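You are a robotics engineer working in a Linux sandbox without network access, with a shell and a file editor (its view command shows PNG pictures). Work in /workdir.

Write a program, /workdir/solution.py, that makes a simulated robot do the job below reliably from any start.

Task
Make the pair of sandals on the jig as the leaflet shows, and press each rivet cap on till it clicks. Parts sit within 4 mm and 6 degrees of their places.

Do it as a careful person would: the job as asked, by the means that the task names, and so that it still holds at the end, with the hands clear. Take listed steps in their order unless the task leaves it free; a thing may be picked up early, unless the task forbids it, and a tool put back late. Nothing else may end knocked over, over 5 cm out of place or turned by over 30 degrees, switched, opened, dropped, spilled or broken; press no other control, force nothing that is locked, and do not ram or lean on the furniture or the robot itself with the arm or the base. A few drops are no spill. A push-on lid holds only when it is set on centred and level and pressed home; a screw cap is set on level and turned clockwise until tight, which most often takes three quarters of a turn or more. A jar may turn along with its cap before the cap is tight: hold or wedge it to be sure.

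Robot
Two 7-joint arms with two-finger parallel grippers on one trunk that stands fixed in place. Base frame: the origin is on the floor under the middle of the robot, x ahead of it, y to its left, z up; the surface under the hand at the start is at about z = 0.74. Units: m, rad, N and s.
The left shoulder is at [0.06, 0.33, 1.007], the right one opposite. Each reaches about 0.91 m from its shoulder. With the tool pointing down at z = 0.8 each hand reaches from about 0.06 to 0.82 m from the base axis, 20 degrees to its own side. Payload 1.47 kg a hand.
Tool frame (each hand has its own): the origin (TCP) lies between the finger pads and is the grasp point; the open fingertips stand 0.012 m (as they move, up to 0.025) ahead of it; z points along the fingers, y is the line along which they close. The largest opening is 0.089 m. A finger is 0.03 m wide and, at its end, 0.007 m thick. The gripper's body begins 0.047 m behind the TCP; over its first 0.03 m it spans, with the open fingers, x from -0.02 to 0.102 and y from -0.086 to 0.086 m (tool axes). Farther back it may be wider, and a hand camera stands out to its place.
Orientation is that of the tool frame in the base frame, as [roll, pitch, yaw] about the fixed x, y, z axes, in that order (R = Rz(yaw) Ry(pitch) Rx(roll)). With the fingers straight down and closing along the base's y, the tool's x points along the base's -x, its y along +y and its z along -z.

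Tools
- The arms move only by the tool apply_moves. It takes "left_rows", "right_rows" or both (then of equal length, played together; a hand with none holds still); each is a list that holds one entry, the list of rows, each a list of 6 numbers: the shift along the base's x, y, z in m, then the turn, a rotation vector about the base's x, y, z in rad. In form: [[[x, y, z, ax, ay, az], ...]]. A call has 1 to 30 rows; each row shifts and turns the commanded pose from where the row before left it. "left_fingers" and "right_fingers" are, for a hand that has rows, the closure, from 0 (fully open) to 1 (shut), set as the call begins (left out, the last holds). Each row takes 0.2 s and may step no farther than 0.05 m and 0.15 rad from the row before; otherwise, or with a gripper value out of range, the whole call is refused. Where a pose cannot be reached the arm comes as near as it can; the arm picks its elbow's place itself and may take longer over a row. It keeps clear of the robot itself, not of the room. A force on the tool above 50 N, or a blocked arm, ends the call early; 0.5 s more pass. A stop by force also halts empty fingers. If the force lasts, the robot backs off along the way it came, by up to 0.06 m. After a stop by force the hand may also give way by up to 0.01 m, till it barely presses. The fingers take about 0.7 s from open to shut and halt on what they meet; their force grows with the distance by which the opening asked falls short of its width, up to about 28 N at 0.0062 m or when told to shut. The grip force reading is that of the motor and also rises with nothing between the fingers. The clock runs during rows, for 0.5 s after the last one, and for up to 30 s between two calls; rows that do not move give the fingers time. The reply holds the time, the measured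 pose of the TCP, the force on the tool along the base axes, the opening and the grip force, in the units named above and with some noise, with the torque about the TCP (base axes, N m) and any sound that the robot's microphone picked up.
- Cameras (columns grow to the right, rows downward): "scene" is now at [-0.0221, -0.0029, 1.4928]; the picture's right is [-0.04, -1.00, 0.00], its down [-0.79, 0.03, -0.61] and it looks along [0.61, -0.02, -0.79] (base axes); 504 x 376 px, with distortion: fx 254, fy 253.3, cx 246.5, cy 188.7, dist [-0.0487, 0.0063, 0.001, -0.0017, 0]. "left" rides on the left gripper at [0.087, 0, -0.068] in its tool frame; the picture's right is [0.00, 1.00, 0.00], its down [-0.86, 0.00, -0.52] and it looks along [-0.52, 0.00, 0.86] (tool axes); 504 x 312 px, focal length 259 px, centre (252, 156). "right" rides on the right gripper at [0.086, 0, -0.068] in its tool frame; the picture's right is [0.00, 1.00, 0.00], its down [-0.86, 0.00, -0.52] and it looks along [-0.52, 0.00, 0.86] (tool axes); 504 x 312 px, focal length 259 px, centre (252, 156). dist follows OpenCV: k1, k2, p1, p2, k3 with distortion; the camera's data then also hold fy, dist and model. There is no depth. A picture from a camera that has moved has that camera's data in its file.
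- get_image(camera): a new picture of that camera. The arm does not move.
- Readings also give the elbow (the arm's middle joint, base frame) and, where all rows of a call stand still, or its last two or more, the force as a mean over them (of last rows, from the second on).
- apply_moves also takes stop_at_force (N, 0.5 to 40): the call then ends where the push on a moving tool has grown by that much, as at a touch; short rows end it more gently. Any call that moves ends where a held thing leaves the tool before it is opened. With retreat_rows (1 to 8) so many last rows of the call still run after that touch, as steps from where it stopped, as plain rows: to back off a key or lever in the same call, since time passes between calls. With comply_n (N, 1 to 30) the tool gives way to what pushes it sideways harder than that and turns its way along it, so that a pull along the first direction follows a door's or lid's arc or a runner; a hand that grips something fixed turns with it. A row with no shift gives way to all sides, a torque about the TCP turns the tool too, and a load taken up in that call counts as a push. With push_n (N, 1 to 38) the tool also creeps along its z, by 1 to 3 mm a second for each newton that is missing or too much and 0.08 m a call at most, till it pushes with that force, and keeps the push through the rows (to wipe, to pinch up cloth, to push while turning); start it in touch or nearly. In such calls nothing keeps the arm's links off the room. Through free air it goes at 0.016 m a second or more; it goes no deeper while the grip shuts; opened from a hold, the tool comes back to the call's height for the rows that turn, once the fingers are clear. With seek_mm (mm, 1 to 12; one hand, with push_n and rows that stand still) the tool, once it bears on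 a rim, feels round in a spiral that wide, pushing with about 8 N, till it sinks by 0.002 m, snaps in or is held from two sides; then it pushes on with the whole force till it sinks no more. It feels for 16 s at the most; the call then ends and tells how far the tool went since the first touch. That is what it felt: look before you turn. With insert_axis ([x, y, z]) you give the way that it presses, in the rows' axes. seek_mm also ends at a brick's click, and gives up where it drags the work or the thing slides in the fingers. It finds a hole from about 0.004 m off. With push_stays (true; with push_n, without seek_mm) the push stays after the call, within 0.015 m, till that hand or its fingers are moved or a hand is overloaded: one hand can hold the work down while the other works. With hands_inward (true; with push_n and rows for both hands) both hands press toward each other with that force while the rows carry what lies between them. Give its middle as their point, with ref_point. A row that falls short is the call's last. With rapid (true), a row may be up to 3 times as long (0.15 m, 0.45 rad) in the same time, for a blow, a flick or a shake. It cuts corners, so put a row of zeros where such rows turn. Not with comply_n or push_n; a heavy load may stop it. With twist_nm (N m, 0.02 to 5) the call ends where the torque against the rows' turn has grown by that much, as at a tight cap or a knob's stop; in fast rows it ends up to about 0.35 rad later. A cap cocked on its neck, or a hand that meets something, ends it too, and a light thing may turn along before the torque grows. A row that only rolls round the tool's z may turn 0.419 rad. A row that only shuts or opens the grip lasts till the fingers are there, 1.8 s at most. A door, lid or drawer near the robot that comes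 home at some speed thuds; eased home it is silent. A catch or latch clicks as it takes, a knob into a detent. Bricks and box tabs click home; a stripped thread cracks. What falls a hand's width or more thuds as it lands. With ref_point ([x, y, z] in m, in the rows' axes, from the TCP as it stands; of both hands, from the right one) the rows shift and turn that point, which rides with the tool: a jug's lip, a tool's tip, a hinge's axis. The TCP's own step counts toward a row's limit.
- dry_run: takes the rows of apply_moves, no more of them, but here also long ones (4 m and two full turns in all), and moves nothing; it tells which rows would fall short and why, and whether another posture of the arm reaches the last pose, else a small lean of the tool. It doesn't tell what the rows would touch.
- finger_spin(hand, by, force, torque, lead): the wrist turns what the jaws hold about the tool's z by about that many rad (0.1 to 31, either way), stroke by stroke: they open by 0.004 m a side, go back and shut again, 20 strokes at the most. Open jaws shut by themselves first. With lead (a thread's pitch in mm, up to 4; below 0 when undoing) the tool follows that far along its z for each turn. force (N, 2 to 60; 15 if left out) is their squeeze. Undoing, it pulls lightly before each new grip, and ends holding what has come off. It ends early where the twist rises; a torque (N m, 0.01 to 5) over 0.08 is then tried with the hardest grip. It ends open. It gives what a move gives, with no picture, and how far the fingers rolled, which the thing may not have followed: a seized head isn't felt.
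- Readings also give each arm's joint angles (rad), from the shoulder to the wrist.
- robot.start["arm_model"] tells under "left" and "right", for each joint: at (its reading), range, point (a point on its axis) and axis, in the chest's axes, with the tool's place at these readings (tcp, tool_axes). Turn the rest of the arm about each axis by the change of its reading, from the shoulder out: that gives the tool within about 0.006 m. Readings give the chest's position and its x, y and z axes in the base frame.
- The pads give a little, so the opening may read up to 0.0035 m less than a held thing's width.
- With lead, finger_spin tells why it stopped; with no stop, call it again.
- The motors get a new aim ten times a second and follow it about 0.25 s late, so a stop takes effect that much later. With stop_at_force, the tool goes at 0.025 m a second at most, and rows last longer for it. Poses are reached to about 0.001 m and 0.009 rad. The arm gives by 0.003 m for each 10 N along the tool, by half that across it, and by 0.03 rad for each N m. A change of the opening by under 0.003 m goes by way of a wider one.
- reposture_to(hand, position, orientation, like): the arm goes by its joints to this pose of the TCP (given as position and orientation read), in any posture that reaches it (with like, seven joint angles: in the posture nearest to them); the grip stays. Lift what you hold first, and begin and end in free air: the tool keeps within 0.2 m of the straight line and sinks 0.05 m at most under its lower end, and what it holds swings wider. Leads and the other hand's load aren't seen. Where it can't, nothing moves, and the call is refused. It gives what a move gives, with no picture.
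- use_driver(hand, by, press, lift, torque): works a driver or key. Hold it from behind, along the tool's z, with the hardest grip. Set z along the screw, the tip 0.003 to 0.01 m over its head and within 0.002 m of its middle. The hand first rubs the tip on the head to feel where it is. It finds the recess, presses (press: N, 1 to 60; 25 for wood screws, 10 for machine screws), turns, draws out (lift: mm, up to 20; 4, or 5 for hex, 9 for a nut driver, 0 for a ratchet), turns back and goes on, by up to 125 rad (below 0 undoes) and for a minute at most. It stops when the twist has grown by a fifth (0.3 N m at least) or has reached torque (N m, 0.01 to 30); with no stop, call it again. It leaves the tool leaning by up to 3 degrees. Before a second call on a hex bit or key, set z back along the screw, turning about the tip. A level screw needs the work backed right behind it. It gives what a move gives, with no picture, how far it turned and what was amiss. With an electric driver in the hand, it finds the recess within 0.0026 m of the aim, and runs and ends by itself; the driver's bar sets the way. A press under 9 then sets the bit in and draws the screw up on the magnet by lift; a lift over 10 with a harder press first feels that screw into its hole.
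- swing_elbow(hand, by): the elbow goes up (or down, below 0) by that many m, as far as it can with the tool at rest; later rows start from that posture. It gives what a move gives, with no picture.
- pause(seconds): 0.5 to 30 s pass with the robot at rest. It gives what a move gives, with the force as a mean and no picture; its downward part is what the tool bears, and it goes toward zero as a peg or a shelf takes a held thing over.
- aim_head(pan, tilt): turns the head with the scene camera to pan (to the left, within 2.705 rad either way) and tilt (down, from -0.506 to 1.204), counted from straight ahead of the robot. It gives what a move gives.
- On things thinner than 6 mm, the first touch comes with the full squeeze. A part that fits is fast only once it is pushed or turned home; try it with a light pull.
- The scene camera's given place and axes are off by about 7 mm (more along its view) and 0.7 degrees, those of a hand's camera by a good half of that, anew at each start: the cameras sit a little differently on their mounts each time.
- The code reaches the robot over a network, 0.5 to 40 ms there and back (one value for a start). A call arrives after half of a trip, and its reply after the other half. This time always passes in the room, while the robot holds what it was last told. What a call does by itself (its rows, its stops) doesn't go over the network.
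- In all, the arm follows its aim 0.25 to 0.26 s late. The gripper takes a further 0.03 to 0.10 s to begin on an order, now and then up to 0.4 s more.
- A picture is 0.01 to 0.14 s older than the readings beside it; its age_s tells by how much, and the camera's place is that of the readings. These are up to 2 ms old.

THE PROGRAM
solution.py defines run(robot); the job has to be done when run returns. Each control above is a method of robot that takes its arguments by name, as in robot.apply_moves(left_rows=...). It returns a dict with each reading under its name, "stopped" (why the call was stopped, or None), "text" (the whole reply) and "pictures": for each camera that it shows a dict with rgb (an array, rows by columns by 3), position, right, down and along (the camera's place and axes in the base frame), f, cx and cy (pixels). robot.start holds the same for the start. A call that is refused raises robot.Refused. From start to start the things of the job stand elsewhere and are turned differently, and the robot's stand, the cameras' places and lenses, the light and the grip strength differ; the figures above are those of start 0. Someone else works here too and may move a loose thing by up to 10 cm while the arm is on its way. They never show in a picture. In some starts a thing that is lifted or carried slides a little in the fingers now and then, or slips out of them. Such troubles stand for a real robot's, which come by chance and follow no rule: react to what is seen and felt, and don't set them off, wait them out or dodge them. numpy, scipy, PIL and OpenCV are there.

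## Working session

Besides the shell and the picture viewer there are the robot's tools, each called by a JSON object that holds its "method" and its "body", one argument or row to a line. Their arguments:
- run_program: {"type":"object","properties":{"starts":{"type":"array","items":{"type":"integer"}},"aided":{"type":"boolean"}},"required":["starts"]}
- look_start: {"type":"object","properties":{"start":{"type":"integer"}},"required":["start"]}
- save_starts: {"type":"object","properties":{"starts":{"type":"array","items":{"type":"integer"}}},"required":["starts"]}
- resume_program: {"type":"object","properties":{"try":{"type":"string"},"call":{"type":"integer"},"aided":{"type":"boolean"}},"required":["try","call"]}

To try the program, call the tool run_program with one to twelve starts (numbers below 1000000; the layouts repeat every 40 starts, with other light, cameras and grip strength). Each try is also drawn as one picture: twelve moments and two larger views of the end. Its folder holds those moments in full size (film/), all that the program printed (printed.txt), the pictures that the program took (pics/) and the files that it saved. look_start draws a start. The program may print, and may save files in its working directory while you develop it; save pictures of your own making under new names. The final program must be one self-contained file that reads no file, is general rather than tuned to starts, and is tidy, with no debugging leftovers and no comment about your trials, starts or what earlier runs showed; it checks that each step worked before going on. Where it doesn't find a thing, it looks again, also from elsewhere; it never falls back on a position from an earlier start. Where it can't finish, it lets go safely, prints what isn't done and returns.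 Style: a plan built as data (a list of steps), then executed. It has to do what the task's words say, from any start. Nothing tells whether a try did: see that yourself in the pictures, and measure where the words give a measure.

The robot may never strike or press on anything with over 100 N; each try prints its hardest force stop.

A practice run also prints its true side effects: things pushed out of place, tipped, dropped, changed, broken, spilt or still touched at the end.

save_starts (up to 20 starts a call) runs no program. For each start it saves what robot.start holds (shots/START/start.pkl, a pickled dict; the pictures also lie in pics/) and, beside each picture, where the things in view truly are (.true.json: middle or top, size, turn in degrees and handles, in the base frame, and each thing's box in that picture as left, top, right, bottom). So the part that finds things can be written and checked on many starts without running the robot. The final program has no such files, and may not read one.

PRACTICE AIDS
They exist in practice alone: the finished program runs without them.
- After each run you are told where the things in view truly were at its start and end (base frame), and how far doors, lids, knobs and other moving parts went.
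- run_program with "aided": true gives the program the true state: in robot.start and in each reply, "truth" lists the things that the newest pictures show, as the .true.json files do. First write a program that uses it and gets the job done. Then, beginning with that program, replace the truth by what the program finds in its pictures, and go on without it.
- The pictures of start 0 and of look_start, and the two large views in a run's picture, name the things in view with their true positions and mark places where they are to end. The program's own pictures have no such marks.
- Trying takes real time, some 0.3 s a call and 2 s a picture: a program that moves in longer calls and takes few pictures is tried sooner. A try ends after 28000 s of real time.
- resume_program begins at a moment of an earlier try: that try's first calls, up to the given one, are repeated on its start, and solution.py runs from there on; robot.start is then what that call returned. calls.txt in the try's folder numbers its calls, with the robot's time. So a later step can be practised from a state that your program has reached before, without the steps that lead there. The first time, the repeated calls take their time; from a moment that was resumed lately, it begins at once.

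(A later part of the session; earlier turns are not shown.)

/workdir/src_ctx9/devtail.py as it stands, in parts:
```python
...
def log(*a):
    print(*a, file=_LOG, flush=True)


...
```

{"method": "run_program", "body": {
  "starts": [100,102,105,108,112,113,118,81,82,84,85,87]
}}

```text
start 100: the program ran to its end; ended at 1079 s after 676 calls; force stops 0; side effects: none; picture: runs/044_start100/film.png
truly, at the start (base frame, m): left-foot sandal sole middle [0.5, 0.21, 0.764], turned -90.0 degrees; left-foot cork footbed middle [0.5, 0.342, 0.754], turned -90.0 degrees; red toe strap middle [0.314, 0.308, 0.76], turned -4.0 degrees; brown instep strap middle [0.3, 0.189, 0.772], turned -134.0 degrees; right-foot sandal sole middle [0.523, -0.211, 0.764], turned 101.0 degrees; right-foot cork footbed middle [0.518, -0.37, 0.754], turned 94.0 degrees; red toe strap middle [0.33, -0.378, 0.763], turned 137.0 degrees; brown instep strap middle [0.322, -0.19, 0.772], turned 36.0 degrees; rivet cap middle [0.336, -0.125, 0.754], turned -36.0 degrees; rivet cap middle [0.485, 0.444, 0.745], turned 70.0 degrees; rivet cap middle [0.322, -0.267, 0.754], turned 169.0 degrees; sandal jig middle [0.49, 0.005, 0.759], turned -90.0 degrees; sandal making board middle [0.455, 0.005, 0.744], turned -90.0 degrees
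truly, at the end (base frame, m): left-foot sandal sole middle [0.491, 0.067, 0.78], turned -90.0 degrees; left-foot cork footbed middle [0.491, 0.066, 0.782], turned -91.0 degrees; red toe strap middle [0.534, 0.066, 0.801], turned -91.0 degrees; brown instep strap middle [0.46, 0.066, 0.81], turned -90.0 degrees; right-foot sandal sole middle [0.491, -0.057, 0.78], turned -90.0 degrees; right-foot cork footbed middle [0.491, -0.056, 0.782], turned -90.0 degrees; red toe strap middle [0.534, -0.057, 0.801], turned 89.0 degrees; brown instep strap middle [0.46, -0.056, 0.81], turned -90.0 degrees; rivet cap middle [0.459, -0.094, 0.795], turned -169.0 degrees; rivet cap middle [0.533, -0.1, 0.795], turned 115.0 degrees
cap 1 of the right sandal: the cap does not go onto its seat
Both sandals are made.

start 102: the program ran to its end; ended at 758 s after 511 calls; force stops 0; side effects: none; picture: runs/044_start102/film.png
truly, at the start (base frame, m): left-foot sandal sole middle [0.664, 0.211, 0.764], turned -89.0 degrees; left-foot cork footbed middle [0.621, 0.362, 0.753], turned 101.0 degrees; red toe strap middle [0.395, 0.348, 0.754], turned -130.0 degrees; brown instep strap middle [0.503, 0.173, 0.772], turned 82.0 degrees; right-foot sandal sole middle [0.6, -0.25, 0.764], turned -90.0 degrees; right-foot cork footbed middle [0.6, -0.382, 0.754], turned -90.0 degrees; red toe strap middle [0.404, -0.427, 0.76], turned 53.0 degrees; brown instep strap middle [0.428, -0.265, 0.772], turned -36.0 degrees; rivet cap middle [0.363, -0.003, 0.746], turned -92.0 degrees; rivet cap middle [0.381, 0.09, 0.745], turned -174.0 degrees; rivet cap middle [0.371, 0.22, 0.745], turned -3.0 degrees; rivet cap middle [0.437, -0.122, 0.754], turned -179.0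 degrees; rivet cap middle [0.432, 0.256, 0.754], turned -16.0 degrees; rivet cap middle [0.36, -0.222, 0.745], turned 9.0 degrees; rivet cap middle [0.599, 0.127, 0.754], turned -179.0 degrees; rivet cap middle [0.363, -0.04, 0.745], turned 27.0 degrees
truly, at the end (base frame, m): left-foot sandal sole middle [0.59, 0.017, 0.78], turned -91.0 degrees; left-foot cork footbed middle [0.59, 0.016, 0.782], turned -91.0 degrees; red toe strap middle [0.634, 0.016, 0.801], turned -90.0 degrees; brown instep strap middle [0.559, 0.016, 0.81], turned 89.0 degrees; right-foot sandal sole middle [0.591, -0.107, 0.78], turned -90.0 degrees; right-foot cork footbed middle [0.592, -0.107, 0.782], turned -90.0 degrees; red toe strap middle [0.634, -0.106, 0.801], turned -90.0 degrees; brown instep strap middle [0.559, -0.106, 0.81], turned -90.0 degrees; rivet cap middle [0.559, -0.021, 0.795], turned -83.0 degrees; rivet cap middle [0.633, -0.027, 0.795], turned 64.0 degrees; rivet cap middle [0.634, -0.15, 0.795], turned -178.0 degrees; rivet cap middle [0.634, -0.064, 0.795], turned -14.0 degrees; rivet cap middle [0.56, -0.069, 0.795], turned 26.0 degrees
right sole on the right sandal: the right sole does not sit right
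Both sandals are made.

start 105: the program ran to its end; ended at 905 s after 604 calls; force stops 0; side effects: none; picture: runs/044_start105/film.png
truly, at the start (base frame, m): left-foot sandal sole middle [0.45, 0.16, 0.764], turned -90.0 degrees; left-foot cork footbed middle [0.457, 0.372, 0.752], turned -72.0 degrees; red toe strap middle [0.244, 0.317, 0.76], turned 139.0 degrees; brown instep strap middle [0.311, 0.206, 0.772], turned 72.0 degrees; right-foot sandal sole middle [0.45, -0.25, 0.764], turned -90.0 degrees; right-foot cork footbed middle [0.434, -0.441, 0.754], turned -92.0 degrees; red toe strap middle [0.515, -0.341, 0.763], turned 3.0 degrees; brown instep strap middle [0.279, -0.208, 0.772], turned -115.0 degrees; rivet cap middle [0.213, -0.282, 0.745], turned -121.0 degrees; sandal jig middle [0.44, -0.045, 0.759], turned -90.0 degrees; sandal making board middle [0.405, -0.045, 0.744], turned -90.0 degrees; sandal leaflet middle [0.748, -0.035, 0.873], turned -87.0 degrees; yellow duster middle [0.733, 0.309, 0.756]
truly, at the end (base frame, m): left-foot sandal sole middle [0.44, 0.016, 0.78], turned -90.0 degrees; left-foot cork footbed middle [0.44, 0.015, 0.782], turned -90.0 degrees; red toe strap middle [0.483, 0.016, 0.801], turned -90.0 degrees; brown instep strap middle [0.409, 0.016, 0.81], turned 90.0 degrees; right-foot sandal sole middle [0.441, -0.107, 0.78], turned -90.0 degrees; right-foot cork footbed middle [0.44, -0.107, 0.782], turned -90.0 degrees; red toe strap middle [0.483, -0.107, 0.801], turned 90.0 degrees; brown instep strap middle [0.41, -0.107, 0.81], turned -90.0 degrees; rivet cap middle [0.41, -0.145, 0.795], turned -156.0 degrees; rivet cap middle [0.484, -0.15, 0.795], turned 149.0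 degrees; rivet cap middle [0.484, -0.064, 0.795], turned 161.0 degrees
left sole on the left sandal: the left sole slipped out of the fingers
red strap on the left sandal: the red strap does not sit right
brown strap on the right sandal: the brown strap slipped out of the fingers
cap 1 of the right sandal: the cap does not go onto its seat
Both sandals are made.

start 108: the program ran to its end; ended at 1062 s after 650 calls; force stops 0; side effects: none; picture: runs/044_start108/film.png
truly, at the start (base frame, m): left-foot sandal sole middle [0.5, 0.16, 0.764], turned -90.0 degrees; left-foot cork footbed middle [0.515, 0.384, 0.751], turned -106.0 degrees; red toe strap middle [0.307, 0.322, 0.76], turned -162.0 degrees; brown instep strap middle [0.258, 0.0, 0.75], turned 92.0 degrees; right-foot sandal sole middle [0.5, -0.25, 0.764], turned -90.0 degrees; right-foot cork footbed middle [0.517, -0.442, 0.754], turned -90.0 degrees; red toe strap middle [0.327, -0.421, 0.76], turned 99.0 degrees; brown instep strap middle [0.34, -0.25, 0.772], turned -90.0 degrees; rivet cap middle [0.375, 0.25, 0.754], turned 155.0 degrees; rivet cap middle [0.404, -0.34, 0.754], turned 117.0 degrees; sandal jig middle [0.49, -0.045, 0.759], turned -90.0 degrees; sandal making board middle [0.455, -0.045, 0.744], turned -90.0 degrees; sandal leaflet middle [0.759, -0.06, 0.873], turned -97.0 degrees; blue sock middle [0.706, -0.469, 0.743]
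truly, at the end (base frame, m): left-foot sandal sole middle [0.491, 0.018, 0.78], turned -90.0 degrees; left-foot cork footbed middle [0.492, 0.018, 0.782], turned -90.0 degrees; red toe strap middle [0.534, 0.017, 0.801], turned 90.0 degrees; brown instep strap middle [0.461, 0.018, 0.81], turned -90.0 degrees; right-foot sandal sole middle [0.491, -0.107, 0.78], turned -90.0 degrees; right-foot cork footbed middle [0.491, -0.107, 0.782], turned -90.0 degrees; red toe strap middle [0.533, -0.107, 0.801], turned -90.0 degrees; brown instep strap middle [0.459, -0.107, 0.81], turned -90.0 degrees; rivet cap middle [0.46, -0.145, 0.795], turned 24.0 degrees; rivet cap middle [0.534, -0.064, 0.795], turned -159.0 degrees; rivet cap middle [0.533, -0.15, 0.795], turned 115.0 degrees
cap 3 of the left sandal: the cap does not go onto its seat
Both sandals are made.

start 112: the program ran to its end; ended at 962 s after 584 calls; force stops 0; side effects: none; picture: runs/044_start112/film.png
truly, at the start (base frame, m): left-foot sandal sole middle [0.55, 0.16, 0.764], turned -90.0 degrees; left-foot cork footbed middle [0.55, 0.292, 0.754], turned -90.0 degrees; red toe strap middle [0.311, 0.333, 0.753], turned -86.0 degrees; brown instep strap middle [0.38, 0.117, 0.772], turned -15.0 degrees; right-foot sandal sole middle [0.55, -0.25, 0.764], turned -90.0 degrees; right-foot cork footbed middle [0.562, -0.439, 0.754], turned 176.0 degrees; red toe strap middle [0.333, -0.303, 0.76], turned -69.0 degrees; brown instep strap middle [0.371, -0.471, 0.764], turned 177.0 degrees; rivet cap middle [0.348, -0.016, 0.754], turned 65.0 degrees; rivet cap middle [0.326, 0.06, 0.745], turned 110.0 degrees; rivet cap middle [0.39, -0.014, 0.754], turned -103.0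 degrees; rivet cap middle [0.366, 0.218, 0.754], turned -24.0 degrees; rivet cap middle [0.427, -0.393, 0.754], turned -103.0 degrees; sandal jig middle [0.54, -0.045, 0.759], turned -90.0 degrees; sandal making board middle [0.505, -0.045, 0.744], turned -90.0 degrees
truly, at the end (base frame, m): left-foot sandal sole middle [0.541, 0.017, 0.78], turned -90.0 degrees; left-foot cork footbed middle [0.542, 0.016, 0.782], turned -90.0 degrees; red toe strap middle [0.584, 0.018, 0.801], turned -91.0 degrees; brown instep strap middle [0.511, 0.017, 0.81], turned -91.0 degrees; right-foot sandal sole middle [0.54, -0.106, 0.78], turned -90.0 degrees; right-foot cork footbed middle [0.539, -0.107, 0.782], turned -90.0 degrees; red toe strap middle [0.583, -0.106, 0.801], turned -90.0 degrees; brown instep strap middle [0.508, -0.107, 0.81], turned -90.0 degrees; rivet cap middle [0.583, -0.149, 0.795], turned -25.0 degrees; rivet cap middle [0.584, -0.026, 0.795], turned -152.0 degrees; rivet cap middle [0.51, -0.021, 0.795], turned -161.0 degrees; rivet cap middle [0.509, -0.144, 0.795], turned 75.0 degrees
cap 2 of the right sandal: the fingers met something on their way down to the cap
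Both sandals are made.

start 113: the program ran to its end; ended at 1016 s after 665 calls; force stops 0; side effects: none; picture: runs/044_start113/film.png
truly, at the start (base frame, m): left-foot sandal sole middle [0.45, 0.16, 0.764], turned -90.0 degrees; left-foot cork footbed middle [0.49, 0.318, 0.754], turned -78.0 degrees; red toe strap middle [0.266, 0.3, 0.763], turned 153.0 degrees; brown instep strap middle [0.312, 0.407, 0.764], turned -159.0 degrees; right-foot sandal sole middle [0.45, -0.25, 0.764], turned -90.0 degrees; right-foot cork footbed middle [0.476, -0.471, 0.751], turned -92.0 degrees; red toe strap middle [0.229, -0.151, 0.76], turned 73.0 degrees; brown instep strap middle [0.283, -0.271, 0.772], turned -162.0 degrees; sandal jig middle [0.44, -0.045, 0.759], turned -90.0 degrees; sandal making board middle [0.405, -0.045, 0.744], turned -90.0 degrees; sandal leaflet middle [0.742, -0.069, 0.873], turned -92.0 degrees
truly, at the end (base frame, m): left-foot sandal sole middle [0.44, 0.016, 0.78], turned -90.0 degrees; left-foot cork footbed middle [0.441, 0.016, 0.782], turned -90.0 degrees; red toe strap middle [0.483, 0.017, 0.801], turned 89.0 degrees; brown instep strap middle [0.41, 0.016, 0.81], turned -90.0 degrees; right-foot sandal sole middle [0.441, -0.107, 0.78], turned -90.0 degrees; right-foot cork footbed middle [0.442, -0.106, 0.782], turned -90.0 degrees; red toe strap middle [0.484, -0.106, 0.801], turned 90.0 degrees; brown instep strap middle [0.411, -0.107, 0.81], turned -91.0 degrees; rivet cap middle [0.41, -0.145, 0.795], turned 150.0 degrees; rivet cap middle [0.485, -0.064, 0.795], turned 136.0 degrees; rivet cap middle [0.484, -0.15, 0.795], turned -25.0 degrees; blue sock middle [0.656, -0.469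, 0.743]
brown strap on the left sandal: the brown strap does not go onto its seat
cap 1 of the left sandal: the fingers met something on their way down to the cap
cap 2 of the right sandal: the cap slipped out of the fingers
Both sandals are made.

start 118: the program ran to its end; ended at 820 s after 575 calls; force stops 0; side effects: none; picture: runs/044_start118/film.png
truly, at the start (base frame, m): left-foot sandal sole middle [0.55, 0.21, 0.764], turned -90.0 degrees; left-foot cork footbed middle [0.588, 0.365, 0.754], turned 80.0 degrees; red toe strap middle [0.408, 0.391, 0.763], turned 149.0 degrees; brown instep strap middle [0.39, 0.21, 0.772], turned -90.0 degrees; right-foot sandal sole middle [0.55, -0.2, 0.764], turned -90.0 degrees; right-foot cork footbed middle [0.55, -0.332, 0.754], turned -90.0 degrees; red toe strap middle [0.382, -0.308, 0.763], turned -147.0 degrees; brown instep strap middle [0.436, -0.435, 0.764], turned -159.0 degrees; rivet cap middle [0.345, -0.215, 0.754], turned 7.0 degrees; rivet cap middle [0.4, -0.005, 0.754], turned 165.0 degrees; rivet cap middle [0.428, 0.257, 0.754], turned 103.0 degrees; rivet cap middle [0.318, 0.194, 0.745], turned 147.0 degrees; rivet cap middle [0.401, 0.13, 0.754], turned 22.0 degrees; rivet cap middle [0.356, 0.177, 0.754], turned 65.0 degrees; rivet cap middle [0.421, -0.183, 0.754], turned -180.0 degrees; sandal making board middle [0.505, 0.005, 0.744], turned -90.0 degrees
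truly, at the end (base frame, m): left-foot sandal sole middle [0.541, 0.068, 0.78], turned -91.0 degrees; left-foot cork footbed middle [0.541, 0.067, 0.782], turned -91.0 degrees; red toe strap middle [0.584, 0.067, 0.801], turned 89.0 degrees; brown instep strap middle [0.509, 0.069, 0.81], turned -90.0 degrees; right-foot sandal sole middle [0.54, -0.058, 0.78], turned -90.0 degrees; right-foot cork footbed middle [0.54, -0.057, 0.782], turned -90.0 degrees; red toe strap middle [0.584, -0.058, 0.801], turned -90.0 degrees; brown instep strap middle [0.51, -0.058, 0.81], turned 90.0 degrees; rivet cap middle [0.583, 0.024, 0.795], turned -139.0 degrees; rivet cap middle [0.509, -0.02, 0.795], turned 97.0 degrees; rivet cap middle [0.584, 0.11, 0.795], turned 103.0 degrees; rivet cap middle [0.509, -0.096, 0.795], turned 134.0 degrees; rivet cap middle [0.509, 0.03, 0.795], turned -26.0 degrees
left sole on the left sandal: the left sole slipped out of the fingers
right sole on the right sandal: the right sole slipped out of the fingers
right sole on the right sandal: the right sole is no longer where it was
Both sandals are made.

start 81: the program ran to its end; ended at 788 s after 521 calls; force stops 0; side effects: none; picture: runs/044_start81/film.png
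truly, at the start (base frame, m): left-foot sandal sole middle [0.6, 0.16, 0.764], turned -90.0 degrees; left-foot cork footbed middle [0.588, 0.354, 0.754], turned 39.0 degrees; red toe strap middle [0.416, 0.382, 0.76], turned 139.0 degrees; brown instep strap middle [0.459, 0.26, 0.772], turned -88.0 degrees; right-foot sandal sole middle [0.6, -0.25, 0.764], turned -90.0 degrees; right-foot cork footbed middle [0.6, -0.382, 0.754], turned -90.0 degrees; red toe strap middle [0.391, -0.443, 0.753], turned 129.0 degrees; brown instep strap middle [0.388, -0.328, 0.769], turned 43.0 degrees; rivet cap middle [0.414, 0.132, 0.754], turned -103.0 degrees; rivet cap middle [0.362, 0.303, 0.745], turned 30.0 degrees; rivet cap middle [0.362, -0.05, 0.746], turned 89.0 degrees; rivet cap middle [0.361, 0.212, 0.745], turned 118.0 degrees; rivet cap middle [0.362, 0.168, 0.745], turned 13.0 degrees; rivet cap middle [0.408, -0.235, 0.754], turned 119.0 degrees; rivet cap middle [0.363, -0.099, 0.745], turned 172.0 degrees; rivet cap middle [0.366, -0.193, 0.745], turned 158.0 degrees
truly, at the end (base frame, m): left-foot sandal sole middle [0.59, 0.015, 0.78], turned -90.0 degrees; left-foot cork footbed middle [0.59, 0.015, 0.782], turned -90.0 degrees; red toe strap middle [0.633, 0.015, 0.801], turned 89.0 degrees; brown instep strap middle [0.559, 0.015, 0.81], turned -90.0 degrees; right-foot sandal sole middle [0.59, -0.107, 0.78], turned -90.0 degrees; right-foot cork footbed middle [0.59, -0.107, 0.782], turned -90.0 degrees; red toe strap middle [0.632, -0.106, 0.801], turned 90.0 degrees; brown instep strap middle [0.558, -0.107, 0.81], turned 90.0 degrees; rivet cap middle [0.559, -0.145, 0.795], turned 8.0 degrees; rivet cap middle [0.633, -0.064, 0.795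], turned 115.0 degrees; rivet cap middle [0.633, -0.15, 0.795], turned -89.0 degrees
Both sandals are made.

start 82: the program ran to its end; ended at 933 s after 618 calls; force stops 0; side effects: none; picture: runs/044_start82/film.png
truly, at the start (base frame, m): left-foot sandal sole middle [0.6, 0.26, 0.764], turned -90.0 degrees; left-foot cork footbed middle [0.578, 0.44, 0.754], turned -115.0 degrees; red toe strap middle [0.424, 0.392, 0.763], turned -94.0 degrees; brown instep strap middle [0.363, 0.171, 0.764], turned -89.0 degrees; right-foot sandal sole middle [0.6, -0.15, 0.764], turned -90.0 degrees; right-foot cork footbed middle [0.617, -0.346, 0.754], turned 110.0 degrees; red toe strap middle [0.418, -0.336, 0.763], turned -156.0 degrees; brown instep strap middle [0.44, -0.15, 0.772], turned -90.0 degrees; rivet cap middle [0.39, -0.095, 0.754], turned -118.0 degrees; rivet cap middle [0.42, 0.286, 0.754], turned -48.0 degrees; rivet cap middle [0.368, 0.077, 0.745], turned -82.0 degrees; rivet cap middle [0.454, 0.295, 0.754], turned 151.0 degrees; rivet cap middle [0.369, -0.221, 0.745], turned 148.0 degrees; rivet cap middle [0.378, 0.006, 0.745], turned 171.0 degrees; rivet cap middle [0.395, -0.034, 0.754], turned -176.0 degrees; rivet cap middle [0.507, -0.231, 0.754], turned -132.0 degrees
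truly, at the end (base frame, m): left-foot sandal sole middle [0.592, 0.116, 0.78], turned -90.0 degrees; left-foot cork footbed middle [0.591, 0.115, 0.782], turned -90.0 degrees; red toe strap middle [0.635, 0.116, 0.801], turned -90.0 degrees; brown instep strap middle [0.561, 0.116, 0.81], turned -90.0 degrees; right-foot sandal sole middle [0.591, -0.007, 0.78], turned -90.0 degrees; right-foot cork footbed middle [0.59, -0.007, 0.782], turned -89.0 degrees; red toe strap middle [0.633, -0.007, 0.801], turned -89.0 degrees; brown instep strap middle [0.559, -0.008, 0.81], turned -89.0 degrees; rivet cap middle [0.633, 0.036, 0.795], turned -111.0 degrees; rivet cap middle [0.56, -0.045, 0.795], turned 7.0 degrees; rivet cap middle [0.634, -0.05, 0.795], turned -157.0 degrees
cap 1 of the right sandal: the cap slipped out of the fingers
Both sandals are made.

start 84: the program ran to its end; ended at 1004 s after 668 calls; force stops 0; side effects: none; picture: runs/044_start84/film.png
truly, at the start (base frame, m): left-foot sandal sole middle [0.65, 0.21, 0.764], turned -90.0 degrees; left-foot cork footbed middle [0.638, 0.38, 0.754], turned -122.0 degrees; red toe strap middle [0.432, 0.356, 0.76], turned 102.0 degrees; brown instep strap middle [0.461, 0.105, 0.772], turned -93.0 degrees; right-foot sandal sole middle [0.65, -0.2, 0.764], turned -90.0 degrees; right-foot cork footbed middle [0.65, -0.332, 0.754], turned -90.0 degrees; red toe strap middle [0.423, -0.118, 0.76], turned -109.0 degrees; brown instep strap middle [0.454, -0.313, 0.772], turned -44.0 degrees; rivet cap middle [0.461, 0.181, 0.754], turned 0.0 degrees; rivet cap middle [0.41, -0.209, 0.745], turned 114.0 degrees; rivet cap middle [0.422, 0.269, 0.745], turned -172.0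 degrees; rivet cap middle [0.5, 0.279, 0.754], turned 59.0 degrees; rivet cap middle [0.529, -0.248, 0.754], turned -62.0 degrees; rivet cap middle [0.448, -0.02, 0.754], turned 65.0 degrees; rivet cap middle [0.408, 0.01, 0.745], turned -137.0 degrees; rivet cap middle [0.501, -0.179, 0.754], turned 116.0 degrees
truly, at the end (base frame, m): left-foot sandal sole middle [0.641, 0.068, 0.78], turned -90.0 degrees; left-foot cork footbed middle [0.641, 0.067, 0.782], turned -90.0 degrees; red toe strap middle [0.684, 0.068, 0.801], turned 90.0 degrees; brown instep strap middle [0.611, 0.068, 0.81], turned -90.0 degrees; right-foot sandal sole middle [0.642, -0.057, 0.78], turned -90.0 degrees; right-foot cork footbed middle [0.643, -0.057, 0.782], turned -90.0 degrees; red toe strap middle [0.685, -0.057, 0.801], turned 90.0 degrees; brown instep strap middle [0.612, -0.057, 0.81], turned -90.0 degrees; rivet cap middle [0.685, -0.1, 0.796], turned 112.0 degrees; rivet cap middle [0.685, -0.014, 0.795], turned -68.0 degrees; rivet cap middle [0.611, -0.095, 0.795], turned -115.0 degrees; yellow right-foot shoe last middle [0.24, -0.698, 1.074], turned 99.0 degrees; yellow left-foot shoe last middle [0.11, -0.698, 1.074], turned 96.0 degrees
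cap 1 of the left sandal: the cap does not go onto its seat
cap 3 of the right sandal: the cap does not go onto its seat
Both sandals are made.

start 85: the program ran to its end; ended at 716 s after 480 calls; force stops 0; side effects: none; picture: runs/044_start85/film.png
truly, at the start (base frame, m): left-foot sandal sole middle [0.55, 0.21, 0.764], turned -90.0 degrees; left-foot cork footbed middle [0.57, 0.403, 0.754], turned -25.0 degrees; red toe strap middle [0.348, 0.403, 0.759], turned 26.0 degrees; brown instep strap middle [0.39, 0.21, 0.772], turned -90.0 degrees; right-foot sandal sole middle [0.55, -0.2, 0.764], turned -90.0 degrees; right-foot cork footbed middle [0.559, -0.396, 0.754], turned 141.0 degrees; red toe strap middle [0.39, -0.332, 0.763], turned -90.0 degrees; brown instep strap middle [0.372, -0.223, 0.772], turned -22.0 degrees; blue sock middle [0.756, -0.419, 0.743]; sandal jig middle [0.54, 0.005, 0.759], turned -90.0 degrees; sandal making board middle [0.505, 0.005, 0.744], turned -90.0 degrees; blue sock middle [0.861, -0.419, 0.743]; sandal leaflet middle [0.84, -0.013, 0.873], turned -95.0 degrees
truly, at the end (base frame, m): left-foot sandal sole middle [0.54, 0.067, 0.78], turned -90.0 degrees; left-foot cork footbed middle [0.54, 0.066, 0.782], turned -90.0 degrees; red toe strap middle [0.583, 0.067, 0.801], turned 89.0 degrees; brown instep strap middle [0.509, 0.067, 0.81], turned -90.0 degrees; right-foot sandal sole middle [0.541, -0.057, 0.78], turned -90.0 degrees; right-foot cork footbed middle [0.541, -0.056, 0.782], turned -90.0 degrees; red toe strap middle [0.584, -0.057, 0.801], turned 90.0 degrees; brown instep strap middle [0.511, -0.057, 0.81], turned -90.0 degrees; rivet cap middle [0.583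, 0.024, 0.795], turned -73.0 degrees; rivet cap middle [0.509, 0.029, 0.795], turned 136.0 degrees
Both sandals are made.

start 87: the program ran to its end; ended at 799 s after 549 calls; force stops 0; side effects: none; picture: runs/044_start87/film.png
truly, at the start (base frame, m): left-foot sandal sole middle [0.6, 0.26, 0.764], turned -90.0 degrees; left-foot cork footbed middle [0.572, 0.45, 0.754], turned -33.0 degrees; red toe strap middle [0.407, 0.359, 0.76], turned -179.0 degrees; brown instep strap middle [0.394, 0.456, 0.769], turned -30.0 degrees; right-foot sandal sole middle [0.6, -0.15, 0.764], turned -90.0 degrees; right-foot cork footbed middle [0.651, -0.327, 0.754], turned -176.0 degrees; red toe strap middle [0.385, -0.301, 0.76], turned 54.0 degrees; brown instep strap middle [0.391, -0.133, 0.769], turned -120.0 degrees; rivet cap middle [0.381, -0.026, 0.745], turned -85.0 degrees; rivet cap middle [0.439, -0.058, 0.754], turned -7.0 degrees; rivet cap middle [0.358, 0.241, 0.745], turned -155.0 degrees; rivet cap middle [0.365, 0.051, 0.745], turned 104.0 degrees; rivet cap middle [0.407, 0.172, 0.754], turned 66.0 degrees; rivet cap middle [0.538, -0.233, 0.754], turned -23.0 degrees; rivet cap middle [0.375, 0.291, 0.745], turned 118.0 degrees; rivet cap middle [0.405, 0.208, 0.754], turned 127.0 degrees
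truly, at the end (base frame, m): left-foot sandal sole middle [0.591, 0.117, 0.78], turned -90.0 degrees; left-foot cork footbed middle [0.592, 0.117, 0.782], turned -89.0 degrees; red toe strap middle [0.633, 0.118, 0.801], turned -89.0 degrees; brown instep strap middle [0.561, 0.117, 0.81], turned -89.0 degrees; right-foot sandal sole middle [0.591, -0.007, 0.78], turned -90.0 degrees; right-foot cork footbed middle [0.59, -0.007, 0.782], turned -90.0 degrees; red toe strap middle [0.634, -0.007, 0.801], turned 90.0 degrees; brown instep strap middle [0.56, -0.007, 0.81], turned -89.0 degrees; rivet cap middle [0.634, 0.074, 0.795], turned -133.0 degrees; rivet cap middle [0.56, 0.079, 0.795], turned -114.0 degrees
right sole on the right sandal: the right sole does not sit in the fingers as it should
right sole on the right sandal: the right sole does not sit right
Both sandals are made.
```

```bash
cd /workdir && cp solution.py tmp/solution_044.py && for r in 100 105 108 84; do echo "--- $r"; ./L 044_start$r 'bore\|   jig\|seen' | awk '/^==/{buf=""} {buf=buf "\n" $0} /TROUBLE the cap does not go/{print buf; buf=""}' | cut -c1-110 | tail -34; done
```

```text
--- 100

== cap 1 of the right sandal (step 16, call 434, cpu 136)
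move left cap seat [ 0.533 -0.005  0.818]
   held cap 1.0 [-0.4 -0.  -0.4  0.   4.5  0. ] [-7.8 -0.  24.7]
   held cap 0.96 [-0.2  0.   0.2 -0.   2.9 -0. ] [-7.9 -0.  24.9]
   held cap 0.9 [ 0.1 -0.1 -0.   0.  -0.8 -0. ] [-7.9 -0.1 24.9]
   inserted [-0.9  0. ] [ 0.9 -1.   1.7 -2.3 -0.9 -0.7]
   pressed 0.7 []
   held cap 0.94 [ 0.  -0.   0.   0.  -0.1 -0. ] [-7.9 -0.1 24.9]
   inserted [-0.9  0. ] [-0.3 -0.3  1.6  6.6  2.3  4.6]
   pressed 0.8 []
   held cap 0.89 [ 0.  -0.   0.   0.  -0.1 -0. ] [-7.8 -0.1 24.9]
   inserted [-2.2  0. ] [-0.4 -1.6  1.5  3.4  4.3  3.5]
   pressed 0.9 []
   held cap 0.9 [ 0.1  0.  -0.   0.  -1.4 -0. ] [-7.7 -0.1 24.9]
   inserted [0.4 0. ] [-1.1 -0.1  3.9  3.   4.3  1.4]
   pressed 0.9 []
   held cap 1.0 [ 0.   0.  -0.1  0.   0.3 -0. ] [-7.7 -0.1 24.8]
   inserted [-0.9  1.2] [ 0.5 -1.   1.5  5.3 -0.8  4.4]
   pressed 1.0 []
   held cap 0.89 [ 0.  -0.  -0.   0.  -0.2 -0. ] [-7.7 -0.1 24.8]
   inserted [-0.9 -1.2] [-1.  -0.8  2.3  8.1 -4.8  5.5]
   pressed 1.0 []
   held cap 0.92 [ 0.1 -0.  -0.   0.  -2.1 -0. ] [-7.5 -0.1 24.7]
   inserted [-3.3  0. ] [-0.5 -3.3  4.5  5.   2.4  1.7]
   pressed 3.4 []
   held cap 1.0 [-0.1 -0.   0.1  0.   1.9 -0. ] [-7.6 -0.1 24.9]
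   held cap 1.0 [-0.1 -0.   0.1  0.   2.1 -0. ] [-7.8 -0.1 25. ]
   inserted [1.5 0. ] [0.5 1.5 4.6 2.  4.4 1.7]
   pressed 3.3 []
TROUBLE the cap does not go onto its seat
--- 105

== cap 1 of the right sandal (step 16, call 423, cpu 99)
move right cap seat [ 0.483 -0.056  0.819]
   held cap 0.95 [-0.1 -0.   0.2  0.   1.8  0. ] [-7.2 -0.  25.1]
   held cap 0.78 [-0.   0.1  0.4  0.   1.4 -0. ] [-7.2  0.1 25.5]
   held cap 0.8 [ 0.2 -0.1 -0.1  0.  -3.3 -0. ] [-7.  -0.1 25. ]
   inserted [-0.9  0. ] [-0.3 -1.1  0.6  3.5  0.1 -3.6]
   pressed 0.5 []
   held cap 0.86 [ 0.2 -0.  -0.2  0.  -3.5 -0. ] [-7.  -0.1 24.8]
   inserted [-0.9  0. ] [-0.1 -0.4  0.8  0.  -0.9  5. ]
   pressed 0.5 []
   held cap 1.0 [ 0.3 -0.  -0.   0.  -5.  -0. ] [-6.6 -0.1 24.8]
   inserted [-2.2  0. ] [ 0.7 -1.   1.   0.1  8.3 -3.5]
   pressed 0.7 []
   held cap 1.0 [ 0.3 -0.  -0.2  0.  -4.7  0. ] [-6.3 -0.1 24.6]
   inserted [0.4 0. ] [-0.9  0.6  6.1  9.4  3.3  4.6]
   pressed 4.0 []
   held cap 1.0 [ 0.2 -0.  -0.2  0.  -3.9  0. ] [-6.1 -0.1 24.3]
   inserted [-0.9  1.2] [ 1.7 -0.7  1.5 -3.5  3.3 -6.2]
   pressed 1.2 []
   held cap 1.0 [ 0.2  0.  -0.2  0.  -3.5  0. ] [-5.9 -0.1 24.1]
   inserted [-0.9 -1.2] [-1.  -0.9  5.4 -0.   1.3  1.1]
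   pressed 1.6 []
   held cap 0.99 [ 0.2 -0.  -0.3  0.  -3.4 -0. ] [-5.7 -0.1 23.9]
   inserted [-3.3  0. ] [ 0.1 -3.4  5.5  5.5  8.4  2.6]
   pressed 1.3 []
   held cap 1.0 [ 0.1  0.  -0.3  0.  -1.8 -0. ] [-5.6 -0.1 23.5]
   inserted [1.5 0. ] [0.3 1.3 5.1 3.8 8.4 3. ]
   pressed 4.2 []
TROUBLE the cap does not go onto its seat
--- 108

== cap 3 of the left sandal (step 14, call 396, cpu 190)
move right cap seat [0.46  0.064 0.818]
   held cap 0.85 [-0.2  0.  -0.1  0.   2.4 -0. ] [-8.2  0.  23.7]
   held cap 0.88 [ 0.1  0.1 -0.1 -0.  -3.1  0. ] [-8.   0.1 23.6]
   held cap 1.0 [ 0.1  0.  -0.2 -0.  -2.9  0. ] [-7.9  0.1 23.4]
   inserted [-0.9  0. ] [ 0.1  0.7  4.2 -4.3 -4.9  0.1]
   pressed -2.3 []
   held cap 0.0 [0. 0. 0. 0. 0. 0.] [-7.9  0.1 23.4]
   held cap 0.85 [-0.7 -0.  -3.6  0.  -2.  -0. ] [-8.6  0.1 19.8]
   inserted [-0.9  0. ] [-0.7  0.2  1.   0.7 -3.   0.5]
   pressed 0.8 []
   held cap 0.73 [-0.1 -0.1 -0.1 -0.   0.2 -0. ] [-8.6  0.  19.6]
   inserted [-2.2  0. ] [ 1.  -0.9  4.8 -1.3 -0.9  0.6]
   pressed 1.3 []
   held cap 0.71 [-0.  -0.  -0.1  0.  -0.8  0. ] [-8.6  0.1 19.6]
   inserted [0.4 0. ] [-0.8 -0.4  1.  -4.2  4.3  1.4]
   pressed 1.1 []
   held cap 0.85 [-0.   0.  -0.2  0.  -1.9 -0. ] [-8.6  0.1 19.6]
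   inserted [-0.9  1.2] [ 1.3 -0.2  4.1  1.9  7.2 -0.5]
   pressed 1.4 []
   held cap 0.8 [ 0.1 -0.   0.   0.  -1.9 -0. ] [-8.5  0.1 19.6]
   inserted [-0.9 -1.2] [-1.4 -0.6  1.3 -1.1 -2.9 -1.4]
   pressed 1.4 []
   held cap 0.84 [-0.  -0.  -0.1  0.  -0.6 -0. ] [-8.6  0.  19.5]
   inserted [-3.3  0. ] [ 0.3 -3.4  5.2 -0.6  4.3 -0.9]
   pressed 1.3 []
   held cap 0.95 [-0.1  0.   0.1  0.  -0.1  0. ] [-8.6  0.  19.6]
   inserted [1.5 0. ] [-0.4  0.1  1.1 -7.7  4.4 -1.2]
   pressed 1.0 []
TROUBLE the cap does not go onto its seat
--- 84
   held cap 0.99 [ 0.  0.  0. -0. -0. -0.] [-8.4  0.2 20.7]
   inserted [1.5 0. ] [ 0.8  1.2  4.  -3.1 -4.7 -2.9]
   pressed 3.0 []
TROUBLE the cap does not go onto its seat

== cap 3 of the right sandal (step 18, call 540, cpu 123)
move right cap seat [ 0.609 -0.009  0.818]
   held cap 0.74 [-0.4  0.1 -1.3  0.   2.3  0. ] [-9.1  0.1 24. ]
   held cap 0.87 [-0.2  0.  -1.4 -0.  -1.3 -0. ] [-8.9  0.  23.8]
   held cap 0.93 [ 0.2  0.1 -0.2 -0.  -3.6 -0. ] [-8.7  0.2 23.7]
   inserted [-0.9  0. ] [ 0.7 -0.2  4.4 -1.1  2.7 -4.4]
   pressed 3.3 []
   held cap 0.85 [ 0.1  0.  -0.7  0.  -2.9  0. ] [-8.7  0.2 22.9]
   inserted [-0.9  0. ] [ 0.2 -0.7  1.4 -2.  -2.5  3.9]
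   pressed -1.5 []
   held cap 0.83 [-0.4  0.  -2.8  0.  -2.3 -0. ] [-9.1  0.2 20.1]
   inserted [-2.2  0. ] [ 0.2 -2.5  4.8  0.7  0.7  2.4]
   pressed 1.2 []
   held cap 0.92 [ 0.   0.  -0.2 -0.  -0.7  0. ] [-9.1  0.2 19.9]
   inserted [0.4 0. ] [-0.9  1.3  4.9  3.9  2.7  6.4]
   pressed 1.1 []
   held cap 0.93 [-0.1 -0.  -1.7 -0.  -5.6  0. ] [-9.1  0.2 18.2]
   inserted [-0.9  1.2] [ 1.9 -0.9  2.6  1.3  4.7  1.8]
   pressed 2.4 []
   held cap 0.98 [ 0.3  0.  -0.2 -0.  -6.9  0. ] [-8.8  0.2 18. ]
   inserted [-0.9 -1.2] [-1.2 -0.9  4.9  3.4  2.7  1.1]
   pressed 3.1 []
   held cap 0.91 [ 0.3  0.  -0.2 -0.  -6.   0. ] [-8.5  0.2 17.8]
   inserted [-3.3  0. ] [-1.7 -3.3  6.4 -2.6  9.6  2. ]
   pressed 5.3 []
   held cap 0.99 [ 0.2  0.  -0.2 -0.  -5.4  0. ] [-8.3  0.2 17.6]
   inserted [1.5 0. ] [-0.7  2.2  4.1 -7.9  4.6 -4.2]
   pressed 3.4 []
TROUBLE the cap does not go onto its seat
```

```bash
cd /workdir && for r in 100 105; do echo "--- $r"; awk '/^== cap 1 of the right/{p=1} /^== cap 2 of the right/{p=0} p' runs/044_start$r/log.txt > tmp/x.txt; n=$(grep -n 'inserted' tmp/x.txt | head -1 | cut -d: -f1); sed -n "$((n-2)),$((n+5))p" tmp/x.txt | sed 's/q\[.*\] {/{/' | cut -c1-210; echo ...;  n=$(grep -n 'TROUBLE' tmp/x.txt | head -1 | cut -d: -f1); tail -n +$n tmp/x.txt | grep -v '^   t\|pic\|bore' | cut -c1-120; tail -12 tmp/x.txt | grep '^   t' | sed 's/q\[.*\] {/{/' | cut -c1-210; done
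```

```text
--- 100
   t722.4 apply l n2 p[ 0.535  -0.0056  0.8262] w0.0128 f[ 1.2 -0.1 -0.3] q[ 1.   0.6 -0.4  1.7  0.3  0.9  2. ]   
   t724.3 apply l n7 p[ 0.5343 -0.0055  0.8205] w0.0128 f[-1.3  0.7  1.1] {'stop_at_force': 3} stopped in row 7 (left hand): the force on the tool changed by as much as was asked; the commanded pose now lies on
   inserted [-0.9  0. ] [ 0.9 -1.   1.7 -2.3 -0.9 -0.7]
   t726.8 apply l n15 p[ 0.5346 -0.0054  0.8196] w0.0128 f[-0.9  0.8  3.3] {'stop_at_force': 14} stopped in row 10 (left hand): the force on the tool changed by as much as was asked; the commanded pose now lies
   t730.3 apply l n15 p[ 0.5348 -0.0053  0.8195] w0.0128 f[-0.4  0.4  2.8] {'stop_at_force': 22} stopped in row 15 (left hand): the force on the tool changed by as much as was asked; the commanded pose now lies
   pressed 0.7 []
   t731.1 apply l n1 p[ 0.5343 -0.0034  0.8273] w0.0128 f[ 0.1 -0.1  0.2] q[ 1.   0.6 -0.4  1.7  0.3  0.9  2. ]   
   [pic v100 left]
...
TROUBLE the cap does not go onto its seat
   state 50 (at 50, call 509, cpu 149)
   seen cap 0.89 [ 0.2868 -0.2756  0.7462] tilt 90  None
   seen cap 0.89 [ 0.2866 -0.2753  0.7462] tilt 89 confirmed [0.98, 0.96]
move left cap aside [ 0.368 -0.194  0.775]
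   held cap 0.9 [-0.3 -0.  -0.6 -0.  -1.5  0. ] [-12.   -0.   19.8]
   held cap 1.0 [-0.2 -0.1  0.2 -0.  -1.5  0. ] [-12.2  -0.1  20. ]
   seen cap 0.86 [ 0.3222 -0.267   0.7526] tilt 0  None
   seen cap 0.88 [ 0.3219 -0.2669  0.7526] tilt 0 confirmed [0.98, 1.0]
move right cap seat [ 0.533 -0.005  0.818]
   held cap 1.0 [-0.3 -0.1 -0.5  0.   3.2 -0. ] [-9.3 -0.1 24. ]
   held cap 0.8 [-0.1  0.  -0.   0.   1.9 -0. ] [-9.5 -0.  24. ]
   jig [ 0.5 -0.2 -0.   0.  -0.  -0.5] 1.0
   held cap 0.8 [ 0.2 -0.  -0.2  0.  -4.3 -0. ] [-9.1 -0.1 23.8]
   jig [ 0.3  0.  -0.   0.  -0.   0.1] 1.0
   inserted [-0.9  0. ] [ 1.5 -0.3  4.  -3.1 -1.1 -1.4]
   pressed 3.4 []
   held cap 1.0 [ 0.2 -0.  -0.5  0.  -6.2 -0. ] [-8.9 -0.1 23.2]
   jig [ 0.5 -0.1  0.  -0.  -0.  -0.1] 1.0
   inserted [-0.9  0. ] [-0.3 -0.8  1.1  1.8  2.1 -1.1]
   pressed -1.4 ['snap']
   t888.1 apply r n1 p[ 0.5335 -0.0033  0.8228] w0.0128 f[-0.5 -0.1 -0.1] q[ 0.1  0.6  0.6  1.8 -0.4  0.9 -0.7]   
   t889.4 apply r n3 p[ 0.5323 -0.0054  0.822 ] w0.0128 f[-0.2 -0.2 -0.8] q[ 0.1  0.6  0.6  1.8 -0.4  0.9 -0.7]   
   t890.3 apply r n2 p[ 0.5335 -0.0044  0.825 ] w0.0128 f[-0.1  0.7  0.3] q[ 0.1  0.6  0.6  1.8 -0.4  0.9 -0.7]   
   t892.2 apply r n7 p[ 0.5332 -0.0047  0.8191] w0.0128 f[0.1 0.5 0.9] {'stop_at_force': 3} stopped in row 7 (right hand): the force on the tool changed by as much as was asked; the commanded pose now lies on t
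   t894.9 apply r n15 p[ 0.5333 -0.0045  0.8166] w0.0128 f[-0.9 -1.2 -0.1] {'stop_at_force': 14} stopped in row 11 (right hand): the force on the tool changed by as much as was asked; the commanded pose now lie
   t896.2 apply r n3 p[ 0.5333 -0.0045  0.8166] w0.0243 f[ 0.1 -0.2 -0.5] {'right_fingers': 0.721}  
   t897.2 apply r n2 p[ 0.5324 -0.0057  0.8478] w0.0243 f[ 0.2 -0.5  0.2] q[ 0.1  0.6  0.6  1.8 -0.4  0.9 -0.7]   
--- 105
   t649.0 apply r n2 p[ 0.4826 -0.0584  0.8269] w0.0133 f[ 0.7 -0.2  0.6] q[ 0.1  0.3  0.5  2.1 -0.2  0.8 -0.9]   
   t651.1 apply r n7 p[ 0.483  -0.0575  0.8204] w0.0133 f[-0.4  1.  -0.2] {'stop_at_force': 3} stopped in row 7 (right hand): the force on the tool changed by as much as was asked; the commanded pose now lies o
   inserted [-0.9  0. ] [-0.3 -1.1  0.6  3.5  0.1 -3.6]
   t653.5 apply r n15 p[ 0.4833 -0.0575  0.8202] w0.0133 f[-0.3  0.4  3.6] {'stop_at_force': 14} stopped in row 10 (right hand): the force on the tool changed by as much as was asked; the commanded pose now lie
   t656.6 apply r n15 p[ 0.4839 -0.0574  0.8203] w0.0133 f[-0.7 -0.4  3.5] {'stop_at_force': 22} stopped in row 13 (right hand): the force on the tool changed by as much as was asked; the commanded pose now lie
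   pressed 0.5 []
   t657.4 apply r n1 p[ 0.4835 -0.0567  0.8291] w0.0133 f[1.  0.5 0. ] q[ 0.1  0.3  0.5  2.1 -0.2  0.8 -0.8]   
   [pic v099 right]
...
TROUBLE the cap does not go onto its seat
   state 53 (at 53, call 497, cpu 114)
   seen cap 0.88 [ 0.3208 -0.3052  0.7528] tilt 0  None
   seen cap 0.92 [ 0.3208 -0.3053  0.7528] tilt 0 confirmed [1.0, 1.0]
move right cap seat [ 0.483 -0.056  0.819]
   held cap 1.0 [ 0.  -0.   0.1  0.  -0.1  0. ] [-7.6 -0.  24.8]
   held cap 0.89 [-0.   0.2  0.  -0.   0.8 -0. ] [-7.7  0.2 24.8]
   jig [ 0.8  0.3 -0.   0.  -0.   0.2] 1.0
   held cap 1.0 [ 0.2 -0.1 -0.2  0.  -4.1 -0. ] [-7.4  0.1 24.7]
   jig [ 0.9 -0.1  0.  -0.  -0.  -0.5] 1.0
   inserted [-0.9  0. ] [-0.  -1.5  1.  -3.8  1.2  1.9]
   pressed -0.4 ['snap']
   t760.7 apply r n5 p[ 0.4847 -0.0557  0.8282] w0.0129 f[-0.2 -0.5  0.3] q[-0.1  0.4  0.7  2.1 -0.4  0.8 -0.7]   
   t761.9 apply r n3 p[ 0.4842 -0.0573  0.8284] w0.0129 f[0.4 0.7 0.7] q[-0.1  0.4  0.7  2.1 -0.4  0.8 -0.8]   
   t762.8 apply r n2 p[ 0.4832 -0.0573  0.8262] w0.0129 f[-0.4  0.3 -0.1] q[-0.1  0.4  0.7  2.1 -0.4  0.8 -0.8]   
   t764.7 apply r n7 p[ 0.4839 -0.0576  0.8203] w0.0129 f[0.3 0.2 0.5] {'stop_at_force': 3} stopped in row 7 (right hand): the force on the tool changed by as much as was asked; the commanded pose now lies on t
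   t767.0 apply r n15 p[ 0.4837 -0.057   0.8189] w0.0129 f[-0.7 -1.1  0.5] {'stop_at_force': 14} stopped in row 9 (right hand): the force on the tool changed by as much as was asked; the commanded pose now lies
   t768.3 apply r n3 p[ 0.4837 -0.057   0.8189] w0.0251 f[ 0.1 -0.5 -0.5] {'right_fingers': 0.72}  
   t769.2 apply r n2 p[ 0.484  -0.0567  0.848 ] w0.0251 f[-0.9 -1.   0.3] q[-0.1  0.3  0.7  2.1 -0.3  0.8 -0.8]   
```

```bash
cd /workdir && cat > tmp/q.py <<'E'
import glob,re,collections
import numpy as np
for pre in ('037','044'):
    rows=[]
    for f in glob.glob(f'/workdir/runs/{pre}*/log.txt'):
        z=None;step=None;first=True
        for l in open(f):
            if l.startswith('=='): step=l[3:28]; first=True
            if l.startswith('move'): first=True
            m=re.match(r'   held cap \S+ \[.*\] \[(.*)\]',l)
            if m: z=np.array(m[1].split(),float)
            m=re.match(r'   inserted \[.*\] \[(.*)\]',l)
            if m: ins=np.array(m[1].split(),float)
            m=re.match(r'   pressed (\S+) (.*)',l)
            if m:
                rows.append((f.split('/')[-2],step,first,z[2],ins[2],float(m[1]),'snap' in m[2])); first=False
    F=[r for r in rows if r[2]]
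    print(pre,'first tries',len(F),'clicked',sum(r[6] for r in F),'all',len(rows))
    print(' depth in fingers',np.percentile([r[3] for r in F],[0,10,50,90,100]))
    print(' pressed (clicked)',np.percentile([r[5] for r in rows if r[6]],[0,10,50,90,100]))
    print(' inserted (first)',np.percentile([r[4] for r in F],[0,10,25,50,75,90,100]))
    for r in F:
        if not r[6]: print('   ',r)
E
python3 tmp/q.py
```

```text
037 first tries 99 clicked 84 all 140
 depth in fingers [20.7 21.5 22.9 24.  25.9]
 pressed (clicked) [-3.5  -1.65 -0.6  -0.    0.7 ]
 inserted (first) [0.1  0.58 0.8  1.   1.6  4.6  6.9 ]
    ('037_start99', 'cap 3 of the left sandal ', True, np.float64(24.1), np.float64(5.0), 4.2, False)
    ('037_start99', 'cap 2 of the right sandal', True, np.float64(21.4), np.float64(1.3), -0.3, False)
    ('037_start83', 'cap 2 of the left sandal ', True, np.float64(22.4), np.float64(4.6), 3.5, False)
    ('037_start83', 'cap 4 of the left sandal ', True, np.float64(20.9), np.float64(4.6), 3.3, False)
    ('037_start103', 'cap 1 of the left sandal ', True, np.float64(22.8), np.float64(5.1), 4.8, False)
    ('037_start103', 'cap 2 of the left sandal ', True, np.float64(20.7), np.float64(2.7), 0.8, False)
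    ('037_start103', 'cap 1 of the right sandal', True, np.float64(21.3), np.float64(0.9), -0.2, False)
    ('037_start77', 'cap 4 of the left sandal ', True, np.float64(24.0), np.float64(4.6), 4.0, False)
    ('037_start89', 'cap 3 of the left sandal ', True, np.float64(25.1), np.float64(4.0), 3.9, False)
    ('037_start80', 'cap 2 of the right sandal', True, np.float64(20.7), np.float64(1.1), 1.0, False)
    ('037_start86', 'cap 2 of the right sandal', True, np.float64(22.7), np.float64(4.6), 4.4, False)
    ('037_start94', 'cap 3 of the right sandal', True, np.float64(22.9), np.float64(4.9), 4.5, False)
    ('037_start96', 'cap 3 of the left sandal ', True, np.float64(22.6), np.float64(4.4), 4.0, False)
    ('037_start96', 'cap 4 of the left sandal ', True, np.float64(23.8), np.float64(6.9), 6.1, False)
    ('037_start96', 'cap 4 of the left sandal ', True, np.float64(22.2), np.float64(5.0), 3.3, False)
044 first tries 101 clicked 86 all 148
 depth in fingers [21.6 22.9 24.3 25.4 26.8]
 pressed (clicked) [-4.2  -2.45 -0.7   0.1   0.6 ]
 inserted (first) [0.1 0.5 0.8 1.2 2.  4.2 4.6]
    ('044_start84', 'cap 1 of the left sandal ', True, np.float64(23.8), np.float64(0.3), -2.7, False)
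    ('044_start84', 'cap 3 of the right sandal', True, np.float64(23.7), np.float64(4.4), 3.3, False)
    ('044_start85', 'cap 2 of the right sandal', True, np.float64(24.8), np.float64(4.4), 3.0, False)
    ('044_start118', 'cap 4 of the right sandal', True, np.float64(22.6), np.float64(4.5), 3.9, False)
    ('044_start113', 'cap 2 of the left sandal ', True, np.float64(24.2), np.float64(4.0), 3.5, False)
    ('044_start108', 'cap 1 of the left sandal ', True, np.float64(24.9), np.float64(3.4), 0.3, False)
    ('044_start108', 'cap 2 of the left sandal ', True, np.float64(23.3), np.float64(4.3), 3.5, False)
    ('044_start108', 'cap 3 of the left sandal ', True, np.float64(23.4), np.float64(4.2), -2.3, False)
    ('044_start100', 'cap 3 of the left sandal ', True, np.float64(24.8), np.float64(4.6), 4.3, False)
    ('044_start100', 'cap 1 of the right sandal', True, np.float64(24.9), np.float64(1.7), 0.7, False)
    ('044_start100', 'cap 1 of the right sandal', True, np.float64(23.8), np.float64(4.0), 3.4, False)
    ('044_start100', 'cap 3 of the right sandal', True, np.float64(23.4), np.float64(4.2), 3.6, False)
    ('044_start87', 'cap 2 of the left sandal ', True, np.float64(24.1), np.float64(4.3), 3.8, False)
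    ('044_start82', 'cap 4 of the right sandal', True, np.float64(25.0), np.float64(1.4), -0.2, False)
    ('044_start105', 'cap 1 of the right sandal', True, np.float64(25.0), np.float64(0.6), 0.5, False)
```

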